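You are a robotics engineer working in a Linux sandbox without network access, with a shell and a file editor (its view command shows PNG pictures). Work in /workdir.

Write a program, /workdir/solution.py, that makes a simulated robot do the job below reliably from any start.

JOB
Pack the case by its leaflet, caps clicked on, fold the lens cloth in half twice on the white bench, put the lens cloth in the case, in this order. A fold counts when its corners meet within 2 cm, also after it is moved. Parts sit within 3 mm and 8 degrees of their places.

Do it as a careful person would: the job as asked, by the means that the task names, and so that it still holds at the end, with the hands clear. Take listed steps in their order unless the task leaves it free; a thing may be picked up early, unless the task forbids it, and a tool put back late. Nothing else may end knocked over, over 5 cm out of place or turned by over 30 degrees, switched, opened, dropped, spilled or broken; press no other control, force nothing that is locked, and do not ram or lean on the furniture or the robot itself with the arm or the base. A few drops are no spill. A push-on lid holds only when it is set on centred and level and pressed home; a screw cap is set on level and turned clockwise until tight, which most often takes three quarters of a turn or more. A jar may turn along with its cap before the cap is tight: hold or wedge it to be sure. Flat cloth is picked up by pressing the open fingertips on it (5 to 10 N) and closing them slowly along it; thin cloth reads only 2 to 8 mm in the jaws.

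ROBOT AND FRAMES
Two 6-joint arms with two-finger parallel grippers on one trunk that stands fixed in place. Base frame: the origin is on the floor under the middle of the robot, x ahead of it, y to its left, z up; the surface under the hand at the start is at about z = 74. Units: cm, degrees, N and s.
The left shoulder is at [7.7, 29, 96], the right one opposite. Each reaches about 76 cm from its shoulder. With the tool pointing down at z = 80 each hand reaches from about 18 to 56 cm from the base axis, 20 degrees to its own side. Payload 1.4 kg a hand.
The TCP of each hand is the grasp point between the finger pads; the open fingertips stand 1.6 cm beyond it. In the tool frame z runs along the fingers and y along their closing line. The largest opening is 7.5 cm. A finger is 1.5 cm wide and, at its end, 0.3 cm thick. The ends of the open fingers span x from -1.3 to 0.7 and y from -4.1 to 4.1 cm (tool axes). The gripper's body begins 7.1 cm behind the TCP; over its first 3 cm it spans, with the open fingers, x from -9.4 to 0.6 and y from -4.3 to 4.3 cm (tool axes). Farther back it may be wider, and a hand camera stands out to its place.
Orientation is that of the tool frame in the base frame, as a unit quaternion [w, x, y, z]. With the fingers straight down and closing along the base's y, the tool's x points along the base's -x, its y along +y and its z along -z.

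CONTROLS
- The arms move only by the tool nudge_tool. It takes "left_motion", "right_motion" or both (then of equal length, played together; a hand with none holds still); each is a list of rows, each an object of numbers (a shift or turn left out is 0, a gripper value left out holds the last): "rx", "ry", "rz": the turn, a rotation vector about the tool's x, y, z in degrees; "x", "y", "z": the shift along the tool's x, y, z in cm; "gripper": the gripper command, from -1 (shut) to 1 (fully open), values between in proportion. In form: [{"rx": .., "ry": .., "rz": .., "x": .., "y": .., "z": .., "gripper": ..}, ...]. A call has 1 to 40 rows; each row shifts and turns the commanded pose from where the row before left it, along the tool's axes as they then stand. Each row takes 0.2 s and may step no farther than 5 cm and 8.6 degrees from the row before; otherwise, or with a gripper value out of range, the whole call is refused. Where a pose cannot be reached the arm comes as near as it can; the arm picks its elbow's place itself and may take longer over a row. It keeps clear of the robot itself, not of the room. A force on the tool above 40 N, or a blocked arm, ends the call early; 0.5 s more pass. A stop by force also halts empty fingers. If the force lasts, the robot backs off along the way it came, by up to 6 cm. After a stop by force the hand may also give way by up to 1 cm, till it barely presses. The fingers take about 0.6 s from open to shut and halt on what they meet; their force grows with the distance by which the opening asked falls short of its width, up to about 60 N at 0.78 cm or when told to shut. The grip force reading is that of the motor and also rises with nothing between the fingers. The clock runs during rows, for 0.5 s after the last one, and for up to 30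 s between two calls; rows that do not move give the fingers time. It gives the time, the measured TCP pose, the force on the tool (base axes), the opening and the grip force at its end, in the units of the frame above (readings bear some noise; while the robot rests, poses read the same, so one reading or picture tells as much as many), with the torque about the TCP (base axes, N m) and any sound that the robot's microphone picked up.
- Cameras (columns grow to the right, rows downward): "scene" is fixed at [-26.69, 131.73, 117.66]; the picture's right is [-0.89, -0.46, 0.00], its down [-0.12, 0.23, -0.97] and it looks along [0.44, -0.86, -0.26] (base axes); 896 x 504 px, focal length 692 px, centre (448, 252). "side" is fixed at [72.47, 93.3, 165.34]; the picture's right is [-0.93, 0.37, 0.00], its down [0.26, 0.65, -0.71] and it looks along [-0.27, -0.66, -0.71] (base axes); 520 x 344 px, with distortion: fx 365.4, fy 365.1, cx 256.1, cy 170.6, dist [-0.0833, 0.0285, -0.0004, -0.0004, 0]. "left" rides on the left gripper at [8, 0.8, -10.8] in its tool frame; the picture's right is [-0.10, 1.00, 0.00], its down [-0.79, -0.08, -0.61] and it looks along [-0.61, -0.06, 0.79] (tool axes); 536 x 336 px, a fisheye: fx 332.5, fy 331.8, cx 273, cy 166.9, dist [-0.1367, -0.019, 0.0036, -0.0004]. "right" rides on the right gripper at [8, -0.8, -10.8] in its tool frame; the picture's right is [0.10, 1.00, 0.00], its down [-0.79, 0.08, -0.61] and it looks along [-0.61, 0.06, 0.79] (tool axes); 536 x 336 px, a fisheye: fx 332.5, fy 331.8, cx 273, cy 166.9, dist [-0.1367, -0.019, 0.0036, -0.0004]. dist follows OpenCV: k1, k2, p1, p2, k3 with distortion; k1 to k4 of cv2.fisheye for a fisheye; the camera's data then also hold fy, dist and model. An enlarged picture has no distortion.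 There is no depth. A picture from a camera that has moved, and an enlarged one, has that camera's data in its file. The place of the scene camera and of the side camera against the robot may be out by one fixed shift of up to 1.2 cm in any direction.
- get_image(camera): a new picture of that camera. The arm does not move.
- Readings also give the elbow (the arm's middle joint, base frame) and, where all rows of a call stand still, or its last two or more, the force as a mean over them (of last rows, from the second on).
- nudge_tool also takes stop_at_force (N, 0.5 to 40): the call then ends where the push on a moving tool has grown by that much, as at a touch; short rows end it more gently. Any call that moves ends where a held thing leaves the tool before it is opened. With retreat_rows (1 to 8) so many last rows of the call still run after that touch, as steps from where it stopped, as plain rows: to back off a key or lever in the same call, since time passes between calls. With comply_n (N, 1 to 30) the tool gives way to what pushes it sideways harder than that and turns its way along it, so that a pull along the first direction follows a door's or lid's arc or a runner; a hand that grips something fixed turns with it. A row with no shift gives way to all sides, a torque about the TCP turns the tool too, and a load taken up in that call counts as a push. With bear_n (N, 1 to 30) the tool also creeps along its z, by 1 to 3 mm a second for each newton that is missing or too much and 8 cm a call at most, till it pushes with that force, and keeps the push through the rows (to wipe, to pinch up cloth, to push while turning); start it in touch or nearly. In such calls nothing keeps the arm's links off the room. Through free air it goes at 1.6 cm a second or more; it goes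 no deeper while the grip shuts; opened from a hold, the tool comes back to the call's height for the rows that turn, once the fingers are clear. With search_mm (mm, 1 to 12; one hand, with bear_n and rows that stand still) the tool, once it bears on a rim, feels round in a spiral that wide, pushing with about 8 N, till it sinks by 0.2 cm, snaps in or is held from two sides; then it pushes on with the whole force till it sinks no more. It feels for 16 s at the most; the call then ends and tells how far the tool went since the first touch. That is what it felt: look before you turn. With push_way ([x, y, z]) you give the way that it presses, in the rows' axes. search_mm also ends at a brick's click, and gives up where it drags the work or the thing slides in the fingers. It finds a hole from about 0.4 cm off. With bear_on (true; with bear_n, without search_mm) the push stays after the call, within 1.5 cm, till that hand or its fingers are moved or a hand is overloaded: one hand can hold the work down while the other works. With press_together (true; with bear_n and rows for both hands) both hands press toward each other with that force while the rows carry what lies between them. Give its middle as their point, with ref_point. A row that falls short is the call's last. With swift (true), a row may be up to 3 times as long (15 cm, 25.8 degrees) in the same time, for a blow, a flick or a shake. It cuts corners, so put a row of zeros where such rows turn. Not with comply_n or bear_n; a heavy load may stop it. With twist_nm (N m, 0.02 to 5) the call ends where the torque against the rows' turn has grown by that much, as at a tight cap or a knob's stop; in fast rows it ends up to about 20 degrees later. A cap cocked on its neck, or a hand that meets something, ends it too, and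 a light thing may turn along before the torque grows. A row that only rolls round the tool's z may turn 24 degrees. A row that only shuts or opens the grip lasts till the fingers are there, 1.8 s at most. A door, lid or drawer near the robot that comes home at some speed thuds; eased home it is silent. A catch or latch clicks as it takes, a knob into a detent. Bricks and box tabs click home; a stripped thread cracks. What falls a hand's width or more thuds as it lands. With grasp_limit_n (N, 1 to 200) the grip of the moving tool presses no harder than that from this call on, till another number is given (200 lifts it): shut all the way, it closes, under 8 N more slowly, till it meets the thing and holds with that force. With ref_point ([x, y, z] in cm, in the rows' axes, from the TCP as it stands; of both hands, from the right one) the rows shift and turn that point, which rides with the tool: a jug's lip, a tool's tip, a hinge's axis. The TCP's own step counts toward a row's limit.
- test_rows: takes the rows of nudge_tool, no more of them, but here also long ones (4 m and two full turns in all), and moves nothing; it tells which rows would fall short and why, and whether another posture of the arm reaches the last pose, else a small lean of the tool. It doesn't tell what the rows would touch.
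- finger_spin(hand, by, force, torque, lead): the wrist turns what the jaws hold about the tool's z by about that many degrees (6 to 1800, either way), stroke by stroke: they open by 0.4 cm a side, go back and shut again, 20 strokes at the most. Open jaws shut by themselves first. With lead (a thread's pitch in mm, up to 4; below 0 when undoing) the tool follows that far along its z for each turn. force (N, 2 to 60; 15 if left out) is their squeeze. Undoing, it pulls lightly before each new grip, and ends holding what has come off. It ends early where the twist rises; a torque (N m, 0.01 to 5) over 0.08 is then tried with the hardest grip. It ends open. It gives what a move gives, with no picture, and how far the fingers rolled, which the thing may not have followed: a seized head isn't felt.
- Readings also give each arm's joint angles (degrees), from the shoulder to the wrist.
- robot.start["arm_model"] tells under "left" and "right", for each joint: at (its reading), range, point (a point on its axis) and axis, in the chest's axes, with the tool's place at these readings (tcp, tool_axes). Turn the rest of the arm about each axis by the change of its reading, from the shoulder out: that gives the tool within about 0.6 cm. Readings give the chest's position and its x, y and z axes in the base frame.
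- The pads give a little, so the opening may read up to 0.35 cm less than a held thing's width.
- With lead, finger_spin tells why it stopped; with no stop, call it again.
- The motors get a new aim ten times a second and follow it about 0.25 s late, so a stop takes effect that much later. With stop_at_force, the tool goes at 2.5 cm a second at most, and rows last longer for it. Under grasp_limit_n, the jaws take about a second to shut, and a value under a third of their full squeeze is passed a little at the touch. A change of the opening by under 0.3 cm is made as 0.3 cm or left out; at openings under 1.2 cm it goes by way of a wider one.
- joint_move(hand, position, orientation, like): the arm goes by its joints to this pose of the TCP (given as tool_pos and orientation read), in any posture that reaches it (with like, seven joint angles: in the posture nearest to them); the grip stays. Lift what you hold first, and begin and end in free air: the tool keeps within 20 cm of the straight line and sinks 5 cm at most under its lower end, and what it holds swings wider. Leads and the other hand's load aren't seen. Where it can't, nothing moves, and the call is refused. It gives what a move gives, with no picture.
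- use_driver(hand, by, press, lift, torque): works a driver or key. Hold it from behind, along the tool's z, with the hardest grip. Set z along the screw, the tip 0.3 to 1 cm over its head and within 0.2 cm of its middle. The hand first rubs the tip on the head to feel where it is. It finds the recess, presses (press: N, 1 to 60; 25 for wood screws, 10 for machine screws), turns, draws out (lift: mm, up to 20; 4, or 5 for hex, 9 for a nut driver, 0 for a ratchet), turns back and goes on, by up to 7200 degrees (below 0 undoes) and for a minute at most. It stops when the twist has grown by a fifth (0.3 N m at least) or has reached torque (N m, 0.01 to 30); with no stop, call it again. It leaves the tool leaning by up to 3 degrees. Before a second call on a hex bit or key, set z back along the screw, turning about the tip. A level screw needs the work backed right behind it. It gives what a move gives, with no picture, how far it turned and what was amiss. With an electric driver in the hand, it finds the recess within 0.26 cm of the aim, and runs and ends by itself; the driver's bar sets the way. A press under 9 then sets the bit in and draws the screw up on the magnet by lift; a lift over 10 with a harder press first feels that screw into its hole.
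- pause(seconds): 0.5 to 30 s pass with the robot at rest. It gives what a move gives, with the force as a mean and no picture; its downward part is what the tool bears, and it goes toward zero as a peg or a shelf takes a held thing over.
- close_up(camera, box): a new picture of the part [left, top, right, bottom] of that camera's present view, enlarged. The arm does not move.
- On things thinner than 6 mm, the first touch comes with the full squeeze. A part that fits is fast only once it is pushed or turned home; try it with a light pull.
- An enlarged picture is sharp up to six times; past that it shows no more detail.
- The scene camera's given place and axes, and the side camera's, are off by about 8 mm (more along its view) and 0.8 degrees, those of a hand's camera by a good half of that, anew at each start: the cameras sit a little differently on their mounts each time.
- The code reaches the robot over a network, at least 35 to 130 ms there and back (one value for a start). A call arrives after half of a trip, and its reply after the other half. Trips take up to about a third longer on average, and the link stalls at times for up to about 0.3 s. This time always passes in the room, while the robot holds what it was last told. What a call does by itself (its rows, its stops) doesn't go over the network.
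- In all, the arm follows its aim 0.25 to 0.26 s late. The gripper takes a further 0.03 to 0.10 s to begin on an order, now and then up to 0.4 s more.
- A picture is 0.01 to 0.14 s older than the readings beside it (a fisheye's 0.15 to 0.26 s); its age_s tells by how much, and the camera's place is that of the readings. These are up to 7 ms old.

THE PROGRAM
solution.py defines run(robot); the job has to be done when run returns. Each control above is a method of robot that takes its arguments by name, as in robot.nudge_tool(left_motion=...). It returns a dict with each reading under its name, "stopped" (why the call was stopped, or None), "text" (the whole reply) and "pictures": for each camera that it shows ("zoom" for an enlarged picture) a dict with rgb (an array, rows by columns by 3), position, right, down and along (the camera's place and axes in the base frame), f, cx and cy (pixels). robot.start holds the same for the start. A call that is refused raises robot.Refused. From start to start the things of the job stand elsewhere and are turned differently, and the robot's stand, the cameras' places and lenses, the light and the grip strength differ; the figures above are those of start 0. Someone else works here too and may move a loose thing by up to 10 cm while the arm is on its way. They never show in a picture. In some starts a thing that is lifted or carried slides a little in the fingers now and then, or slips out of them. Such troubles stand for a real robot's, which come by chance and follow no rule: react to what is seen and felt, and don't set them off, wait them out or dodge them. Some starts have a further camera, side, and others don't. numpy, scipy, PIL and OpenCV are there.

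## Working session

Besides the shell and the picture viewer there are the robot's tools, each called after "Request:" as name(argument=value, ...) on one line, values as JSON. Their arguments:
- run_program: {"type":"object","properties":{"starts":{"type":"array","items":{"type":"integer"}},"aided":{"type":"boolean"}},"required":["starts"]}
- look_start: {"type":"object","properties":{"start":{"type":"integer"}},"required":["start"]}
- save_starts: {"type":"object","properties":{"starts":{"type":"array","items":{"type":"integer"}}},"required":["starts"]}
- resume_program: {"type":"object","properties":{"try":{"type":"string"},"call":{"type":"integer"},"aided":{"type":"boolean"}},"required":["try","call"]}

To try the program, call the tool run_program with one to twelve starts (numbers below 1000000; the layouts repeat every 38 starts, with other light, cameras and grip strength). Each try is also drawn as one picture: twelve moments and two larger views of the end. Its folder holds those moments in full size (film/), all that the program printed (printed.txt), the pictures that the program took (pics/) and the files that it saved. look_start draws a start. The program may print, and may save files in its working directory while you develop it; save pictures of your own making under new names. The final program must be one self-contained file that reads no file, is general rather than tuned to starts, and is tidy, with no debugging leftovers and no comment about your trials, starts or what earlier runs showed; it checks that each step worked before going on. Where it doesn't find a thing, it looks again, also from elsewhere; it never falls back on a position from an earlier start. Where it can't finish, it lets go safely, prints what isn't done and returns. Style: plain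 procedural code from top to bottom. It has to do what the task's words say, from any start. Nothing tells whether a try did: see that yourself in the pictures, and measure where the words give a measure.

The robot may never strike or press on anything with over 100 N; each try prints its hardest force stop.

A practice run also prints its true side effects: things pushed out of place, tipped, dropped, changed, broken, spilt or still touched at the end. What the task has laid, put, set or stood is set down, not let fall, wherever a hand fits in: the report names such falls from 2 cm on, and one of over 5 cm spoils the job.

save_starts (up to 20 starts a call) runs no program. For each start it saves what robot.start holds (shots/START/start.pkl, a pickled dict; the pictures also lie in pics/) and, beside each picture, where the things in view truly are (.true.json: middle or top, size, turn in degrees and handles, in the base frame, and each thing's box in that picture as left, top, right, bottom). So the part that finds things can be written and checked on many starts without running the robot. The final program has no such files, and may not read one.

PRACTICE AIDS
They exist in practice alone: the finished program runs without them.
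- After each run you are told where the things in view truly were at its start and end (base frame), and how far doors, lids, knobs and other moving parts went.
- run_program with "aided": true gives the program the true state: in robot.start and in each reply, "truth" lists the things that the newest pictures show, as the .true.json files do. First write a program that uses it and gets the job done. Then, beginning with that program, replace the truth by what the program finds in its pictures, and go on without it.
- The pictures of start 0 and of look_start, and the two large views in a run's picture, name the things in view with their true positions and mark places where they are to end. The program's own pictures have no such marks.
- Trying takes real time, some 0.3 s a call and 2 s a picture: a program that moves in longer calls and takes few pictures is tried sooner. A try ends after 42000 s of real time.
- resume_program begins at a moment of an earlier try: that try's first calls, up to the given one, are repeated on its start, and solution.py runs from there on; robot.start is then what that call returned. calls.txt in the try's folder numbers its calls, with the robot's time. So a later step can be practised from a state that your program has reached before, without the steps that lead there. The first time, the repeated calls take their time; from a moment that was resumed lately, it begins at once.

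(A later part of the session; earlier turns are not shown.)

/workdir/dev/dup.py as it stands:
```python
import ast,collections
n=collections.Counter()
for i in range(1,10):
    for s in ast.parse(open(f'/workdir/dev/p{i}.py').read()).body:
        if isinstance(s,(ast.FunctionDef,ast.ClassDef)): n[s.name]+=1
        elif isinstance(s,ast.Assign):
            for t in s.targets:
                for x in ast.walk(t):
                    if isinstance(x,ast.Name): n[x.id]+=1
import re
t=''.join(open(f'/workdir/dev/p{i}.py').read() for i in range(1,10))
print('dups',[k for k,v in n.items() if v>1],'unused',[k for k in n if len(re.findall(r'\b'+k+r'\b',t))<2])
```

```bash
cd /workdir/dev; cat p9.py; cat p7.py
```

```text
# ---------------------------------------------------------------- the job

def let_cloth_go():
    """Lowers what the hands hold of the cloth, lets go and gets the hands out of the way."""
    holding = [hand for hand in SIDE if opening(hand) < 1.2]
    if holding:
        follow(paths_to({hand: tool_now(hand) for hand in holding},
                        {hand: shift(z=on_map(W['floor'], fingertips(hand)) + 1.5 - fingertips(hand)[2]) @ tool_now(hand)
                         for hand in holding}, 1))
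        unpinch(holding, 4)
    back_off()
    park_both()


def fold_cloth():
    """Folds the cloth twice, looking at its outline before and after each step. Gives the packet's rectangle."""
    piece = rectangle(W['cloth']) if len(W['cloth']) else (apply(W['scene']['case'], [-8, 35, 0])[:2], 90, 40, 40)
    piece, slides = rectangle(see_cloth('left', piece)), 0
    side = (piece[2] + piece[3]) / 2
    for _ in range(10):
        try:
            if min(piece[2:]) > .75 * side:
                slides += 1
                if slides > 4 or not bring_near(piece, .8 * slides):
                    note(('stage', 'FLAT', piece))
                    piece = fold_first(piece)
            elif piece[3] > .75 * side:
                note(('stage', 'STRIP', piece))
                piece = fold_second(piece)
            elif piece[2] < .75 * side:
                note(('stage', 'PACKET', piece))
                return piece
        except Trouble:
            note(('trouble',))
            let_cloth_go()
        piece = rectangle(see_cloth('left', piece), piece[1])
    raise Trouble('the cloth does not get folded')


def run(robot):
    W.update({'robot': robot, 'reply': robot.start, 'heard': '', 'active': None, 'command': {}, 'open view': {},
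              'scene': {}, 'lost': {}, 'missed': [], 'clicked': set(), 'adrift': set(),
              'whites': {hand: [] for hand in SIDE}})
    for key, value in (('offset', np.zeros(6)), ('drift', np.zeros(3)), ('mount', np.eye(4)), ('sag', np.zeros(6)),
                       ('squeeze', 200)):
        W[key] = dict.fromkeys(SIDE, value)
    to_do = ['packing the case', 'folding the cloth', 'putting the cloth in the case']
    try:
        views = survey()
        W['front'], W['cloth'] = find_front(views), cloth_outline(views)[0]
        pack_case()
        to_do.pop(0)
        note(('stage', 'PACKED', None))
        W['floor'] = floor_map(1.5)
        packet = fold_cloth()
        to_do.pop(0)
        stow(packet, packet[1] + 135)
        to_do.pop(0)
        park(W['active'])
    except Trouble as trouble:
        note(('trouble',))
        print('Not done: %s, as %s.' % (', '.join(to_do) or 'parking the hand', trouble))
        with contextlib.suppress(Trouble):
            let_cloth_go() if 'floor' in W else back_off()
# ---------------------------------------------------------------- seeing the cloth

CELL = .25
MAP_X, MAP_Y = np.arange(10, 95, CELL), np.arange(-55, 75, CELL)


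def top_view(views, z=BENCH + .15):
    """The bench seen from above, put together from the views, and where any of them shows it."""
    places = grid_points(MAP_X, MAP_Y, z)
    total, sight = np.zeros((len(places), 3)), np.zeros(len(places))
    for view in views:
        pixels, eye = project(view, places), view['camera'][:3, 3] - places
        weight = usable(view, pixels) * (30 * eye[:, 2] / norm(eye) ** 2) ** 6
        total += sample(view['image'], pixels) * weight[:, None]
        sight += weight
    return (total / (sight[:, None] + 1e-12)).reshape(len(MAP_X), len(MAP_Y), 3), sight.reshape(len(MAP_X), -1) > .003


def yellowness(colours):
    """1 for the cloth and 0 for the bench, in light and in shade."""
    red, green, blue = np.moveaxis(colours, -1, 0)
    return np.clip((1 - blue / (green + 1e-3)) / .55, 0, 1) * (green > .7 * red) * (red > .95 * green) * (red > .25)


def find_front(views):
    """The x at which the bench begins."""
    image, seen = top_view(views, BENCH)
    pale = (image.min(2) > .55) & (image.min(2) > .8 * image.max(2)) | (yellowness(image) > .5)
    span = abs(MAP_Y - W['scene']['case'][1, 3] - 10) < 40
    off = ((seen & ~pale)[:, span].sum(1) >= .7 * seen[:, span].sum(1))
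    nearest = min(T[0, 3] for T in W['scene'].values())
    return MAP_X[off & (MAP_X < nearest)].max(initial=17) + 1


def cloth_outline(views):
    """Points around the largest yellow patch, and those of them beyond which nothing is seen."""
    image, seen = top_view(views)
    yellow = (seen & (yellowness(image) > .5)).astype(np.uint8)
    contours = cv2.findContours(cv2.morphologyEx(yellow, cv2.MORPH_OPEN, np.ones((3, 3))), cv2.RETR_EXTERNAL,
                                cv2.CHAIN_APPROX_NONE)[0]
    contour = max(contours, key=cv2.contourArea, default=None)
    if contour is None or cv2.contourArea(contour) * CELL ** 2 < 35:
        return np.zeros((0, 2)), np.zeros((0, 2))
    columns, rows = contour[:, 0].T
    outline = np.c_[MAP_X[rows], MAP_Y[columns]]
    return outline, outline[cv2.erode(seen.astype(np.uint8), np.ones((5, 5)))[rows, columns] == 0]


def rectangle(outline, line=90):
    """The smallest rectangle around the points: middle, the axis nearest to the line, width along it, and length."""
    (x, y), sizes, angle = cv2.minAreaRect(outline.astype(np.float32))
    k = round((line - angle) / 90)
    return np.array([x, y]), angle + 90 * k, sizes[k % 2] - .5, sizes[1 - k % 2] - .5


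def spots(piece, ahead, across):
    """Points of a rectangle, by shares of its half length and half width."""
    middle, line, width, length = piece
    return (middle + np.multiply.outer(ahead, direction(line - 90)) * length / 2
            + np.multiply.outer(across, direction(line)) * width / 2)


def see_cloth(hand, piece):
    """Looks at the cloth, which is thought to be this rectangle, till all of its outline is seen."""
    views, need = [], np.ones(8)
    targets = spots(piece, [-1, -1, -1, 0, 1, 1, 1, 0], [-1, 0, 1, 1, 1, 0, -1, -1])
    for attempt in range(8):
        hand, T, worth = best_view([hand] if attempt < 4 else SIDE, np.c_[targets, np.full(len(need), BENCH)], need)
        use(hand)
        travel(hand, T, FULL_OPEN)
        views.append(look(hand))
        outline, unsure = cloth_outline(views)
        if len(unsure) < .01 * len(outline):
            return outline
        need = need * (1 - .8 * worth)
        if len(unsure):
            unsure = unsure[::1 + len(unsure) // 8]
            targets = np.vstack([targets, unsure + 3 * unit(unsure - outline.mean(0))])
            need = np.r_[need / 3, np.ones(len(unsure))]
    raise Trouble('the cloth is not in plain sight')


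def see_edge(view, start, along, inward):
    """How far inward of the stretch from start to start + along the view shows an edge of the cloth, or None."""
    across = np.arange(-3, 3.01, .05)
    places = start + np.linspace(0, 1, 15)[:, None, None] * along + across[:, None] * inward
    pixels = project(view, np.dstack([places, np.full(places.shape[:2], BENCH + .15)]))
    yellow, seen = yellowness(sample(view['image'], pixels)), usable(view, pixels)
    steps = np.where(seen[:, 12:] & seen[:, :-12], yellow[:, 12:] - yellow[:, :-12], 0)
    found = [np.average(across[6:-6], weights=np.maximum(s - .7 * s.max(), 0)) for s in steps if s.max() > .5]
    return np.median(found) if len(found) > 3 else None


def see_corner(view, place, course, leg=1.5, height=.15):
    """The corner of the cloth that lies near the place and points along the course, or None if it is hidden.

    It is the corner of the right angle that just holds the cloth's tip, over legs of the given length.
    """
    steps = np.arange(-3 - leg, 4, .05)
    places = place + steps[:, None, None] * direction(course - 45) + steps[:, None] * direction(course + 45)
    pixels = project(view, np.dstack([places, np.full(places.shape[:2], BENCH + height)]))
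    seen = usable(view, pixels)
    yellow = ((yellowness(sample(view['image'], pixels)) > .5) & seen).astype(np.uint8)
    cells = np.argwhere(cv2.morphologyEx(yellow, cv2.MORPH_OPEN, np.ones((5, 5))))
    if not len(cells):
        return None
    i, j = cells[cells.sum(1) > cells.sum(1).max() - leg / .05].max(0)
    plain = 10 < min(i, j) and max(i, j) < len(steps) - 6 and seen[norm(places - places[i, j]) < .7].all()
    return places[i, j] if plain else None


def cloth_share(view, point, reach):
    """How much of a level patch around the point the view shows to be cloth."""
    patch = grid_points(*(np.linspace(-reach, reach, 9) + point[:2, None]), point[2])
    return (yellowness(sample(view['image'], project(view, patch))) > .5).mean()
```

```bash
cd /workdir/dev; cat fin.py; cat b.sh; cat gp.py; python3 fin.py; python3 dup.py; wc -l ../solution.py; timeout 550 python3 mock.py 11 2>&1 | tail -15
```

```text
"""builds the final solution.py"""
import re,py_compile
t=''.join(open(f'/workdir/dev/p{i}.py').read().strip('\n')+'\n\n\n' for i in range(1,10)).rstrip('\n')+'\n'
t=''.join(l for l in t.splitlines(True) if not re.search(r'\bnote\(',l))
open('/workdir/solution.py','w').write(t);py_compile.compile('/workdir/solution.py',doraise=True)
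print(t.count('\n'),'lines; longest',max(map(len,t.split('\n'))))
#!/bin/bash
cd /workdir/dev; ./mk.sh p1.py p2.py p3.py p4.py p5.py p6.py p7.py p8.py p9.py dbg.py cx.py rx.py y0.py y4.py z1.py "$@"
import sys,re,numpy as np
for l in sys.stdin:
    n=np.array(re.findall(r'-?\d+\.?\d*',l),float)
    if len(n)<13: continue
    c=n[1:13].reshape(4,3);D=c[:,None]-c;d=np.linalg.norm(D,axis=-1);e=np.linalg.norm(D[...,:2],axis=-1)
    print(int(n[0]),'L%d'%(n[0]%38),'max %.2f xy %.2f | adjacent %.2f xy %.2f | from mean %.2f'%(d.max(),e.max(),max(d[i,i-1] for i in range(4)),max(e[i,i-1] for i in range(4)),np.linalg.norm(c-c.mean(0),axis=1).max()))
2228 lines; longest 133
dups [] unused []
2228 ../solution.py
Not done: folding the cloth, putting the cloth in the case, as the cloth does not get folded.
MOCK 11 done 563 calls 1401 s sim 239 s real
```

Request:
run_program(starts=[4433,4440,4414,4418,4437,4409,4408,4410,4411,4427,4432,4415])

```text
start 4433: the program ran to its end; ended at 737 s after 721 calls; force stops 0; side effects: none; picture: runs/122_start4433/film.png
truly, at the start (base frame, cm): polish tin middle [48.0, -30.8, 75.6], turned 22.0 degrees; eye loupe middle [39.2, -31.5, 75.8], turned -87.0 degrees; lens brush middle [48.4, -6.1, 77.8], turned 24.0 degrees; dust blower middle [45.5, -22.9, 78.6], turned -13.0 degrees; swab tube middle [39.3, 3.7, 77.5], turned -109.0 degrees; lens cleaner middle [55.1, 5.4, 78.1], turned -93.0 degrees; cleaner cap middle [47.1, 1.5, 75.3], turned -70.0 degrees; swab cap middle [42.7, -4.8, 74.7], turned 127.0 degrees; polish cap middle [43.7, -14.3, 74.6], turned -85.0 degrees; lens cloth middle [56.1, 26.9, 74.0], its own corners [[38.1, 37.0, 74.1], [45.8, 9.9, 74.1], [73.2, 17.2, 74.1], [65.5, 44.2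, 74.1]], 100% lying open; white bench top [69.0, 3.5, 74.0], turned -90.0 degrees; case top [63.0, -20.9, 74.5], turned -90.0 degrees
truly, at the end (base frame, cm): polish tin middle [56.9, -1.9, 76.1], turned 63.0 degrees; eye loupe middle [56.8, -8.0, 76.3], turned -47.0 degrees; lens brush middle [63.1, -1.9, 78.3], turned 4.0 degrees; dust blower middle [63.1, -8.0, 79.1], turned 1.0 degrees; swab tube middle [69.3, -1.9, 77.9], turned -80.0 degrees; lens cleaner middle [69.3, -8.1, 78.6], turned -103.0 degrees; cleaner cap middle [47.1, 1.5, 75.3], turned -70.0 degrees; swab cap middle [41.1, 11.6, 74.7], turned 140.0 degrees; polish cap middle [56.9, -1.9, 77.5], turned -76.0 degrees; lens cloth middle [56.1, 26.9, 74.0], its own corners [[38.1, 37.0, 74.1], [45.8, 9.9, 74.1], [73.2, 17.2, 74.1], [65.5, 44.2, 74.1]], 100% lying open; white bench top [69.0, 3.5, 74.0], turned -90.0 degrees; case top [63.0, -20.9, 74.5], turned -90.0 degrees; blue case middle [63.1, -14.5, 75.2], turned -90.0 degrees
Not done: packing the case, folding the cloth, putting the cloth in the case, as the swab cap does not get into its place.

start 4440: the program ran to its end; ended at 1076 s after 760 calls; force stops 0; side effects: none; picture: runs/122_start4440/film.png
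truly, at the start (base frame, cm): polish tin middle [41.6, -33.9, 75.6], turned -5.0 degrees; eye loupe middle [52.6, -34.5, 75.8], turned 4.0 degrees; lens brush middle [45.0, -6.5, 77.8], turned -9.0 degrees; dust blower middle [44.0, -24.6, 78.6], turned -57.0 degrees; swab tube middle [35.5, -24.6, 77.5], turned 35.0 degrees; lens cleaner middle [59.0, 5.3, 78.1], turned 174.0 degrees; cleaner cap middle [47.2, 4.3, 75.3], turned -125.0 degrees; swab cap middle [36.9, -13.1, 74.7], turned 117.0 degrees; polish cap middle [46.2, -16.9, 74.6], turned 167.0 degrees; lens cloth middle [58.4, 30.7, 74.0], its own corners [[44.4, 45.8, 74.1], [43.3, 17.7, 74.1], [71.6, 16.1, 74.1], [72.7, 44.2, 74.1]], 100% lying open; white bench top [69.0, 3.5, 74.0], turned -90.0 degrees; case top [63.0, -20.9, 74.5], turned -90.0 degrees; blue case middle [63.0, -14.5, 75.2], turned -90.0 degrees
truly, at the end (base frame, cm): polish tin middle [56.8, -1.9, 76.1], turned 45.0 degrees; eye loupe middle [56.9, -8.1, 76.3], turned -6.0 degrees; lens brush middle [63.1, -1.9, 78.3], turned -28.0 degrees; dust blower middle [63.1, -8.1, 79.1], turned -50.0 degrees; swab tube middle [69.2, -2.0, 77.9], turned 74.0 degrees; lens cleaner middle [69.2, -8.1, 78.6], turned 174.0 degrees; cleaner cap middle [69.2, -8.1, 82.0], turned -146.0 degrees; swab cap middle [69.2, -2.0, 81.2], turned 67.0 degrees; polish cap middle [56.8, -1.9, 77.5], turned -173.0 degrees; lens cloth middle [62.8, -21.7, 75.0], its own corners [[56.2, -28.8, 74.7], [55.6, -27.7, 75.7], [56.3, -28.1, 75.8], [56.8, -28.4, 74.6]], 25% lying open; white bench top [69.0, 3.5, 74.0], turned -90.0 degrees; case top [63.0, -20.9, 74.5], turned -90.0 degrees

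start 4414: the program ran to its end; ended at 1700 s after 1088 calls; force stops 0; side effects: none; picture: runs/122_start4414/film.png
truly, at the start (base frame, cm): polish tin middle [41.8, -21.6, 75.6], turned -82.0 degrees; eye loupe middle [39.5, 15.6, 75.8], turned -176.0 degrees; lens brush middle [47.9, -7.6, 77.8], turned -89.0 degrees; dust blower middle [49.9, -42.2, 78.6], turned 51.0 degrees; swab tube middle [46.8, -27.7, 77.5], turned -31.0 degrees; lens cleaner middle [49.0, 2.8, 78.1], turned 37.0 degrees; cleaner cap middle [42.3, 2.3, 75.3], turned 174.0 degrees; swab cap middle [39.9, -7.7, 74.7], turned -107.0 degrees; polish cap middle [47.0, -13.1, 74.6], turned -7.0 degrees; lens cloth middle [54.9, 25.3, 74.0], its own corners [[39.0, 38.5, 74.1], [41.6, 10.4, 74.1], [69.9, 12.6, 74.1], [67.3, 40.6, 74.1]], 100% lying open; white bench top [69.0, 3.5, 74.0], turned -90.0 degrees; case top [63.0, -20.9, 74.5], turned -90.0 degrees
truly, at the end (base frame, cm): polish tin middle [56.7, -2.0, 76.1], turned -62.0 degrees; eye loupe middle [56.8, -8.2, 76.3], turned 176.0 degrees; lens brush middle [63.0, -2.0, 78.3], turned -110.0 degrees; dust blower middle [63.0, -8.2, 79.1], turned 94.0 degrees; swab tube middle [69.1, -2.0, 77.9], turned -13.0 degrees; lens cleaner middle [69.2, -8.1, 78.6], turned 23.0 degrees; cleaner cap middle [69.2, -8.1, 82.0], turned 154.0 degrees; swab cap middle [69.1, -2.0, 81.2], turned -127.0 degrees; polish cap middle [56.7, -2.0, 77.5], turned 13.0 degrees; lens cloth middle [63.7, -21.3, 75.2], its own corners [[56.8, -28.3, 74.7], [57.3, -28.0, 75.8], [58.6, -28.3, 75.9], [57.5, -27.7, 74.6]], 24% lying open; white bench top [69.0, 3.5, 74.0], turned -90.0 degrees; case top [63.0, -21.0, 74.5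], turned -90.0 degrees

start 4418: the program ran to its end; ended at 1232 s after 918 calls; force stops 0; side effects: none; picture: runs/122_start4418/film.png
truly, at the start (base frame, cm): polish tin middle [55.2, -37.2, 75.6], turned -91.0 degrees; eye loupe middle [40.8, -20.8, 75.8], turned 139.0 degrees; lens brush middle [49.8, 3.7, 77.8], turned -177.0 degrees; dust blower middle [47.3, -28.2, 78.6], turned -171.0 degrees; swab tube middle [41.3, -34.6, 77.5], turned 176.0 degrees; lens cleaner middle [48.4, -9.7, 78.1], turned 58.0 degrees; cleaner cap middle [38.2, 10.6, 75.3], turned -22.0 degrees; swab cap middle [43.0, -0.1, 74.7], turned 6.0 degrees; polish cap middle [41.1, -10.1, 74.6], turned 26.0 degrees; lens cloth middle [61.3, 31.5, 74.0], its own corners [[45.8, 45.1, 74.1], [47.6, 17.1, 74.1], [75.9, 18.3, 74.4], [74.2, 46.4, 74.1]], 100% lying open; white bench top [69.0, 8.5, 74.0], turned -90.0 degrees; case top [63.0, -15.9, 74.5], turned -90.0 degrees
truly, at the end (base frame, cm): polish tin middle [56.9, 3.1, 76.1], turned -101.0 degrees; eye loupe middle [56.8, -3.1, 76.3], turned 171.0 degrees; lens brush middle [63.0, 3.1, 78.3], turned -177.0 degrees; dust blower middle [63.0, -3.1, 79.1], turned -145.0 degrees; swab tube middle [69.3, 3.1, 77.9], turned -113.0 degrees; lens cleaner middle [69.2, -3.1, 78.6], turned 60.0 degrees; cleaner cap middle [69.2, -3.1, 82.0], turned -53.0 degrees; swab cap middle [69.3, 3.1, 81.2], turned 26.0 degrees; polish cap middle [56.9, 3.1, 77.5], turned 36.0 degrees; lens cloth middle [63.1, -15.4, 75.2], its own corners [[54.9, -20.7, 74.7], [55.5, -20.7, 74.9], [56.7, -21.5, 75.6], [55.5, -20.0, 74.6]], 24% lying open; white bench top [69.0, 8.5, 74.0], turned -90.0 degrees; case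 top [63.0, -15.9, 74.5], turned -90.0 degrees

start 4437: the program ran to its end; ended at 870 s after 588 calls; force stops 0; side effects: none; picture: runs/122_start4437/film.png
truly, at the start (base frame, cm): polish tin middle [25.9, -26.0, 75.6], turned 179.0 degrees; eye loupe middle [32.0, -10.4, 75.8], turned 112.0 degrees; lens brush middle [24.5, -18.6, 77.8], turned 26.0 degrees; dust blower middle [32.3, -31.4, 78.6], turned 1.0 degrees; swab tube middle [32.1, -19.3, 77.5], turned 110.0 degrees; lens cleaner middle [32.8, 7.2, 78.1], turned -161.0 degrees; cleaner cap middle [24.3, 6.0, 75.3], turned -158.0 degrees; swab cap middle [30.3, 0.8, 74.7], turned -142.0 degrees; polish cap middle [24.1, -11.2, 74.6], turned 35.0 degrees; lens cloth middle [44.4, 26.0, 74.0], its own corners [[31.5, 42.1, 74.1], [28.4, 14.1, 74.1], [56.5, 10.5, 74.1], [59.6, 38.5, 74.1]], 100% lying open; white bench top [54.0, 8.5, 74.0], turned -90.0 degrees; case top [48.0, -15.9, 74.5], turned -90.0 degrees; blue case middle [48.0, -9.5, 75.2], turned -90.0 degrees; leaflet middle [72.2, -1.8, 87.3], turned -88.0 degrees
truly, at the end (base frame, cm): polish tin middle [41.8, 3.1, 76.1], turned 137.0 degrees; eye loupe middle [41.8, -3.1, 76.3], turned 112.0 degrees; lens brush middle [48.1, 3.1, 78.3], turned 85.0 degrees; dust blower middle [48.0, -3.0, 79.1], turned 61.0 degrees; swab tube middle [54.3, 3.1, 77.9], turned 151.0 degrees; lens cleaner middle [54.3, -3.1, 78.6], turned 178.0 degrees; cleaner cap middle [54.3, -3.1, 82.0], turned 152.0 degrees; swab cap middle [54.3, 3.1, 81.2], turned -123.0 degrees; polish cap middle [41.8, 3.1, 77.5], turned 85.0 degrees; lens cloth middle [48.2, -16.4, 75.0], its own corners [[40.3, -23.2, 74.7], [40.7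, -21.2, 75.7], [42.0, -21.9, 75.9], [40.9, -22.8, 74.6]], 26% lying open; white bench top [54.0, 8.5, 74.0], turned -90.0 degrees; case top [48.0, -15.9, 74.5], turned -90.0 degrees; red thumb nut middle [47.0, -76.0, 74.7], turned -90.0 degrees

start 4409: the program ran to its end; ended at 1059 s after 729 calls; force stops 0; side effects: none; picture: runs/122_start4409/film.png
truly, at the start (base frame, cm): polish tin middle [42.4, -23.5, 75.6], turned -41.0 degrees; eye loupe middle [42.0, -5.8, 75.8], turned 174.0 degrees; lens brush middle [38.9, 3.0, 77.8], turned -133.0 degrees; dust blower middle [56.3, -32.6, 78.6], turned 122.0 degrees; swab tube middle [37.0, 11.0, 77.5], turned -70.0 degrees; lens cleaner middle [44.4, 10.0, 78.1], turned 159.0 degrees; cleaner cap middle [44.2, 3.6, 75.3], turned 179.0 degrees; swab cap middle [35.8, -3.3, 74.7], turned -80.0 degrees; polish cap middle [31.0, -17.2, 74.6], turned -64.0 degrees; lens cloth middle [51.8, 36.0, 74.0], its own corners [[31.9, 41.8, 74.1], [45.4, 17.2, 74.1], [70.5, 30.3, 74.1], [57.1, 55.0, 74.1]], 100% lying open; white bench top [64.0, 8.5, 74.0], turned -90.0 degrees; case top [58.0, -15.9, 74.5], turned -90.0 degrees; blue case middle [58.0, -9.5, 75.2], turned -90.0 degrees
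truly, at the end (base frame, cm): polish tin middle [51.9, 3.1, 76.1], turned -12.0 degrees; eye loupe middle [51.9, -3.1, 76.3], turned -177.0 degrees; lens brush middle [58.1, 3.1, 78.3], turned -112.0 degrees; dust blower middle [58.0, -3.0, 79.1], turned 152.0 degrees; swab tube middle [64.3, 3.0, 77.9], turned -40.0 degrees; lens cleaner middle [64.3, -3.1, 78.6], turned 118.0 degrees; cleaner cap middle [64.3, -3.1, 82.0], turned 168.0 degrees; swab cap middle [64.3, 3.0, 81.2], turned -40.0 degrees; polish cap middle [51.9, 3.1, 77.5], turned -34.0 degrees; lens cloth middle [58.5, -16.3, 75.1], its own corners [[52.5, -23.9, 74.7], [52.6, -23.6, 75.1], [52.8, -22.3, 75.6], [53.6, -23.7, 74.6]], 25% lying open; white bench top [64.0, 8.5, 74.0], turned -90.0 degrees; case top [58.0, -15.9, 74.5], turned -90.0 degrees

start 4408: the program ran to its end; ended at 936 s after 669 calls; force stops 0; side effects: none; picture: runs/122_start4408/film.png
truly, at the start (base frame, cm): polish tin middle [50.0, -36.8, 75.6], turned -76.0 degrees; eye loupe middle [42.6, -5.4, 75.8], turned 135.0 degrees; lens brush middle [50.4, 5.6, 77.8], turned 85.0 degrees; dust blower middle [42.1, -26.5, 78.6], turned -91.0 degrees; swab tube middle [42.6, -18.0, 77.5], turned 134.0 degrees; lens cleaner middle [36.1, -23.1, 78.1], turned 18.0 degrees; cleaner cap middle [33.7, 13.6, 75.3], turned 55.0 degrees; swab cap middle [43.3, 4.5, 74.7], turned -6.0 degrees; polish cap middle [34.0, -12.3, 74.6], turned -91.0 degrees; lens cloth middle [58.3, 26.6, 74.0], its own corners [[41.6, 38.7, 74.1], [46.1, 10.9, 74.1], [74.1, 14.9, 74.1], [69.6, 42.7, 74.1]], 100% lying open; white bench top [64.0, 3.5, 74.0], turned -90.0 degrees; case top [58.0, -20.9, 74.5], turned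 -90.0 degrees; blue case middle [58.0, -14.5, 75.2], turned -90.0 degrees
truly, at the end (base frame, cm): polish tin middle [51.8, -1.9, 76.1], turned -26.0 degrees; eye loupe middle [51.8, -8.1, 76.3], turned 145.0 degrees; lens brush middle [58.1, -1.9, 78.3], turned 64.0 degrees; dust blower middle [58.0, -8.1, 79.1], turned -71.0 degrees; swab tube middle [64.3, -1.9, 77.9], turned 133.0 degrees; lens cleaner middle [64.3, -8.1, 78.6], turned -24.0 degrees; cleaner cap middle [64.3, -8.1, 82.0], turned 12.0 degrees; swab cap middle [64.3, -1.9, 81.2], turned -26.0 degrees; polish cap middle [51.8, -1.9, 77.5], turned -82.0 degrees; lens cloth middle [59.1, -20.4, 75.1], its own corners [[51.6, -26.7, 74.7], [51.5, -25.7, 75.5], [52.7, -26.3, 75.7], [52.2, -26.6, 74.6]], 25% lying open; white bench top [64.0, 3.5, 74.0], turned -90.0 degrees; case top [58.0, -20.9, 74.5], turned -90.0 degrees

start 4410: the program ran to its end; ended at 987 s after 674 calls; force stops 0; side effects: none; picture: runs/122_start4410/film.png
truly, at the start (base frame, cm): polish tin middle [32.6, -22.6, 75.6], turned 166.0 degrees; eye loupe middle [41.4, -40.7, 75.8], turned 97.0 degrees; lens brush middle [21.5, -10.8, 77.8], turned -116.0 degrees; dust blower middle [25.6, -33.8, 78.6], turned 62.0 degrees; swab tube middle [23.6, 0.8, 77.5], turned -37.0 degrees; lens cleaner middle [33.2, -13.3, 78.1], turned -110.0 degrees; cleaner cap middle [32.9, 4.2, 75.3], turned -62.0 degrees; swab cap middle [28.1, -8.2, 74.7], turned 176.0 degrees; polish cap middle [24.5, -19.0, 74.6], turned 15.0 degrees; lens cloth middle [42.8, 28.2, 74.0], its own corners [[23.9, 36.8, 74.1], [33.8, 10.5, 74.1], [60.5, 19.9, 74.1], [50.7, 46.2, 74.1]], 100% lying open; white bench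 top [54.0, 3.5, 74.0], turned -90.0 degrees; case top [48.0, -20.9, 74.5], turned -90.0 degrees; blue case middle [48.0, -14.5, 75.2], turned -90.0 degrees
truly, at the end (base frame, cm): polish tin middle [41.8, -1.9, 76.1], turned -175.0 degrees; eye loupe middle [41.8, -8.0, 76.3], turned 158.0 degrees; lens brush middle [48.1, -1.9, 78.3], turned -7.0 degrees; dust blower middle [48.0, -8.1, 79.1], turned 161.0 degrees; swab tube middle [54.2, -2.0, 77.9], turned -117.0 degrees; lens cleaner middle [54.1, -8.1, 78.6], turned -121.0 degrees; cleaner cap middle [54.1, -8.1, 82.0], turned -92.0 degrees; swab cap middle [54.2, -2.0, 81.2], turned 135.0 degrees; polish cap middle [41.8, -1.9, 77.5], turned 55.0 degrees; lens cloth middle [48.2, -20.6, 75.1], its own corners [[41.2, -28.0, 74.6], [41.3, -26.4, 75.5], [42.2, -26.8, 75.8], [42.0, -27.5, 74.6]], 25% lying open; white bench top [54.0, 3.5, 74.0], turned -90.0 degrees; case top [48.0, -20.9, 74.5], turned -90.0 degrees

start 4411: the program ran to its end; ended at 919 s after 643 calls; force stops 0; side effects: none; picture: runs/122_start4411/film.png
truly, at the start (base frame, cm): polish tin middle [36.9, -25.2, 75.6], turned 74.0 degrees; eye loupe middle [28.5, -16.0, 75.8], turned 165.0 degrees; lens brush middle [30.0, -2.8, 77.8], turned -88.0 degrees; dust blower middle [41.2, -35.3, 78.6], turned -59.0 degrees; swab tube middle [30.7, -26.0, 77.5], turned 82.0 degrees; lens cleaner middle [38.5, -1.5, 78.1], turned 165.0 degrees; cleaner cap middle [30.7, 6.8, 75.3], turned -12.0 degrees; swab cap middle [35.6, -8.3, 74.7], turned -61.0 degrees; polish cap middle [35.6, -15.6, 74.6], turned 8.0 degrees; lens cloth middle [47.3, 30.1, 74.0], its own corners [[30.4, 42.0, 74.1], [35.3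, 14.3, 74.1], [63.3, 18.6, 74.1], [58.5, 46.3, 74.1]], 100% lying open; white bench top [59.0, 3.5, 74.0], turned -90.0 degrees; case top [53.0, -20.9, 74.5], turned -90.0 degrees; blue case middle [53.0, -14.5, 75.2], turned -90.0 degrees
truly, at the end (base frame, cm): polish tin middle [46.8, -1.8, 76.1], turned 114.0 degrees; eye loupe middle [46.9, -8.1, 76.3], turned 145.0 degrees; lens brush middle [53.1, -1.9, 78.3], turned -119.0 degrees; dust blower middle [53.0, -8.1, 79.1], turned -29.0 degrees; swab tube middle [59.3, -2.0, 77.9], turned 22.0 degrees; lens cleaner middle [59.3, -8.2, 78.6], turned 143.0 degrees; cleaner cap middle [59.3, -8.2, 82.0], turned -62.0 degrees; swab cap middle [59.3, -2.0, 81.2], turned -101.0 degrees; polish cap middle [46.8, -1.8, 77.5], turned 18.0 degrees; lens cloth middle [52.8, -20.6, 75.2], its own corners [[44.6, -26.8, 74.7], [45.6, -25.4, 75.8], [46.1, -25.9, 75.6], [45.3, -26.2, 74.6]], 24% lying open; white bench top [59.0, 3.5, 74.0], turned -90.0 degrees; case top [53.0, -20.9, 74.5], turned -90.0 degrees

start 4427: the program ran to its end; ended at 815 s after 591 calls; force stops 0; side effects: none; picture: runs/122_start4427/film.png
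truly, at the start (base frame, cm): polish tin middle [31.9, -27.5, 75.6], turned 58.0 degrees; eye loupe middle [31.9, -35.8, 75.8], turned -111.0 degrees; lens brush middle [31.7, -1.7, 77.8], turned -168.0 degrees; dust blower middle [31.6, -43.4, 78.6], turned 43.0 degrees; swab tube middle [40.3, 0.8, 77.5], turned -103.0 degrees; lens cleaner middle [34.6, -11.9, 78.1], turned 15.0 degrees; cleaner cap middle [22.6, 9.1, 75.3], turned 179.0 degrees; swab cap middle [24.7, -2.9, 74.7], turned -143.0 degrees; polish cap middle [26.4, -17.6, 74.6], turned 80.0 degrees; lens cloth middle [42.9, 20.7, 74.0], its own corners [[26.6, 33.3, 74.1], [30.2, 5.4, 74.1], [58.3, 8.5, 74.1], [54.8, 36.4, 74.1]], 100% lying open; white bench top [54.0, -1.5, 74.0], turned -90.0 degrees; case top [48.0, -25.9, 74.5], turned -90.0 degrees; blue case middle [48.0, -19.5, 75.2], turned -90.0 degrees; leaflet middle [72.8, -18.9, 87.3], turned -83.0 degrees
truly, at the end (base frame, cm): polish tin middle [41.8, -6.8, 76.1], turned 68.0 degrees; eye loupe middle [41.8, -13.0, 76.3], turned -51.0 degrees; lens brush middle [48.1, -6.9, 78.3], turned 172.0 degrees; dust blower middle [48.0, -13.0, 79.1], turned 94.0 degrees; swab tube middle [54.3, -6.9, 77.9], turned -134.0 degrees; lens cleaner middle [54.3, -13.1, 78.6], turned 5.0 degrees; cleaner cap middle [54.3, -13.1, 82.0], turned 109.0 degrees; swab cap middle [54.3, -6.9, 81.2], turned 166.0 degrees; polish cap middle [41.8, -6.8, 77.5], turned 30.0 degrees; lens cloth middle [48.6, -26.8, 75.0], its own corners [[42.2, -34.5, 74.7], [41.9, -33.1, 75.7], [42.9, -33.5, 75.8], [42.6, -33.9, 74.6]], 26% lying open; white bench top [54.0, -1.5, 74.0], turned -90.0 degrees; case top [48.0, -25.9, 74.5], turned -90.0 degrees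; lamp hood middle [42.5, 78.0, 76.8], turned -90.0 degrees; spot lens middle [32.5, 81.5, 74.5], turned -90.0 degrees

start 4432: the program ran to its end; ended at 931 s after 640 calls; force stops 0; side effects: none; picture: runs/122_start4432/film.png
truly, at the start (base frame, cm): polish tin middle [34.5, -31.8, 75.6], turned 78.0 degrees; eye loupe middle [36.7, -21.3, 75.8], turned 128.0 degrees; lens brush middle [42.0, 11.8, 77.8], turned -35.0 degrees; dust blower middle [27.0, -22.9, 78.6], turned -110.0 degrees; swab tube middle [38.1, 6.1, 77.5], turned -168.0 degrees; lens cleaner middle [37.9, -3.6, 78.1], turned -88.0 degrees; cleaner cap middle [31.0, 18.3, 75.3], turned 178.0 degrees; swab cap middle [30.6, 1.1, 74.7], turned 62.0 degrees; polish cap middle [32.6, -13.1, 74.6], turned 51.0 degrees; lens cloth middle [45.6, 33.9, 74.0], its own corners [[29.7, 47.0, 74.1], [32.4, 19.0, 74.1], [60.6, 21.2, 74.1], [58.0, 49.2, 74.1]], 100% lying open; white bench top [59.0, 8.5, 74.0], turned -90.0 degrees; case top [53.0, -15.9, 74.5], turned -90.0 degrees; blue case middle [53.0, -9.5, 75.2], turned -90.0 degrees
truly, at the end (base frame, cm): polish tin middle [46.9, 3.2, 76.1], turned 127.0 degrees; eye loupe middle [46.9, -3.1, 76.3], turned 148.0 degrees; lens brush middle [53.1, 3.1, 78.3], turned -35.0 degrees; dust blower middle [53.0, -3.1, 79.1], turned -170.0 degrees; swab tube middle [59.3, 3.1, 77.9], turned -147.0 degrees; lens cleaner middle [59.3, -3.1, 78.6], turned -109.0 degrees; cleaner cap middle [59.3, -3.1, 82.0], turned 137.0 degrees; swab cap middle [59.3, 3.1, 81.2], turned 103.0 degrees; polish cap middle [46.9, 3.2, 77.5], turned 69.0 degrees; lens cloth middle [52.7, -15.2, 75.1], its own corners [[45.1, -21.0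, 74.7], [45.0, -20.2, 75.7], [45.6, -20.8, 76.0], [45.4, -20.9, 74.6]], 25% lying open; white bench top [59.0, 8.5, 74.0], turned -90.0 degrees; case top [53.0, -15.9, 74.5], turned -90.0 degrees

start 4415: the program ran to its end; ended at 1197 s after 809 calls; force stops 0; side effects: none; picture: runs/122_start4415/film.png
truly, at the start (base frame, cm): polish tin middle [43.4, -37.6, 75.6], turned 42.0 degrees; eye loupe middle [34.4, -46.5, 75.8], turned 152.0 degrees; lens brush middle [44.0, -51.9, 77.8], turned -9.0 degrees; dust blower middle [35.2, -36.9, 78.6], turned -162.0 degrees; swab tube middle [35.6, -5.1, 77.5], turned -11.0 degrees; lens cleaner middle [41.9, -13.5, 78.1], turned -81.0 degrees; cleaner cap middle [32.6, -11.4, 75.3], turned 15.0 degrees; swab cap middle [36.3, -22.3, 74.7], turned -86.0 degrees; polish cap middle [42.9, -28.5, 74.6], turned -90.0 degrees; lens cloth middle [51.3, 12.5, 74.0], its own corners [[39.1, 29.1, 74.1], [34.8, 1.3, 74.1], [62.7, -3.5, 74.1], [67.0, 24.3, 74.1]], 100% lying open; white bench top [64.0, -11.5, 74.0], turned -90.0 degrees; case top [58.0, -35.9, 74.5], turned -90.0 degrees; blue case middle [58.0, -29.5, 75.2], turned -90.0 degrees
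truly, at the end (base frame, cm): polish tin middle [51.8, -16.8, 76.1], turned 102.0 degrees; eye loupe middle [51.9, -23.0, 76.3], turned -138.0 degrees; lens brush middle [58.1, -16.9, 78.3], turned 30.0 degrees; dust blower middle [58.0, -23.0, 79.1], turned -142.0 degrees; swab tube middle [64.3, -16.9, 77.9], turned -42.0 degrees; lens cleaner middle [64.2, -23.1, 78.6], turned -101.0 degrees; cleaner cap middle [64.2, -23.1, 82.0], turned -45.0 degrees; swab cap middle [64.3, -16.9, 81.2], turned -126.0 degrees; polish cap middle [51.8, -16.8, 77.5], turned -91.0 degrees; lens cloth middle [58.0, -36.8, 74.9], its own corners [[50.2, -42.8, 74.7], [50.6, -43.1, 75.6], [51.8, -43.3, 74.9], [50.7, -41.9, 74.6]], 26% lying open; white bench top [64.0, -11.5, 74.0], turned -90.0 degrees; case top [58.0, -35.9, 74.5], turned -90.0 degrees; spot lens middle [42.5, 71.5, 74.5], turned -90.0 degrees; lamp hood middle [52.5, 68.0, 76.8], turned -90.0 degrees
```

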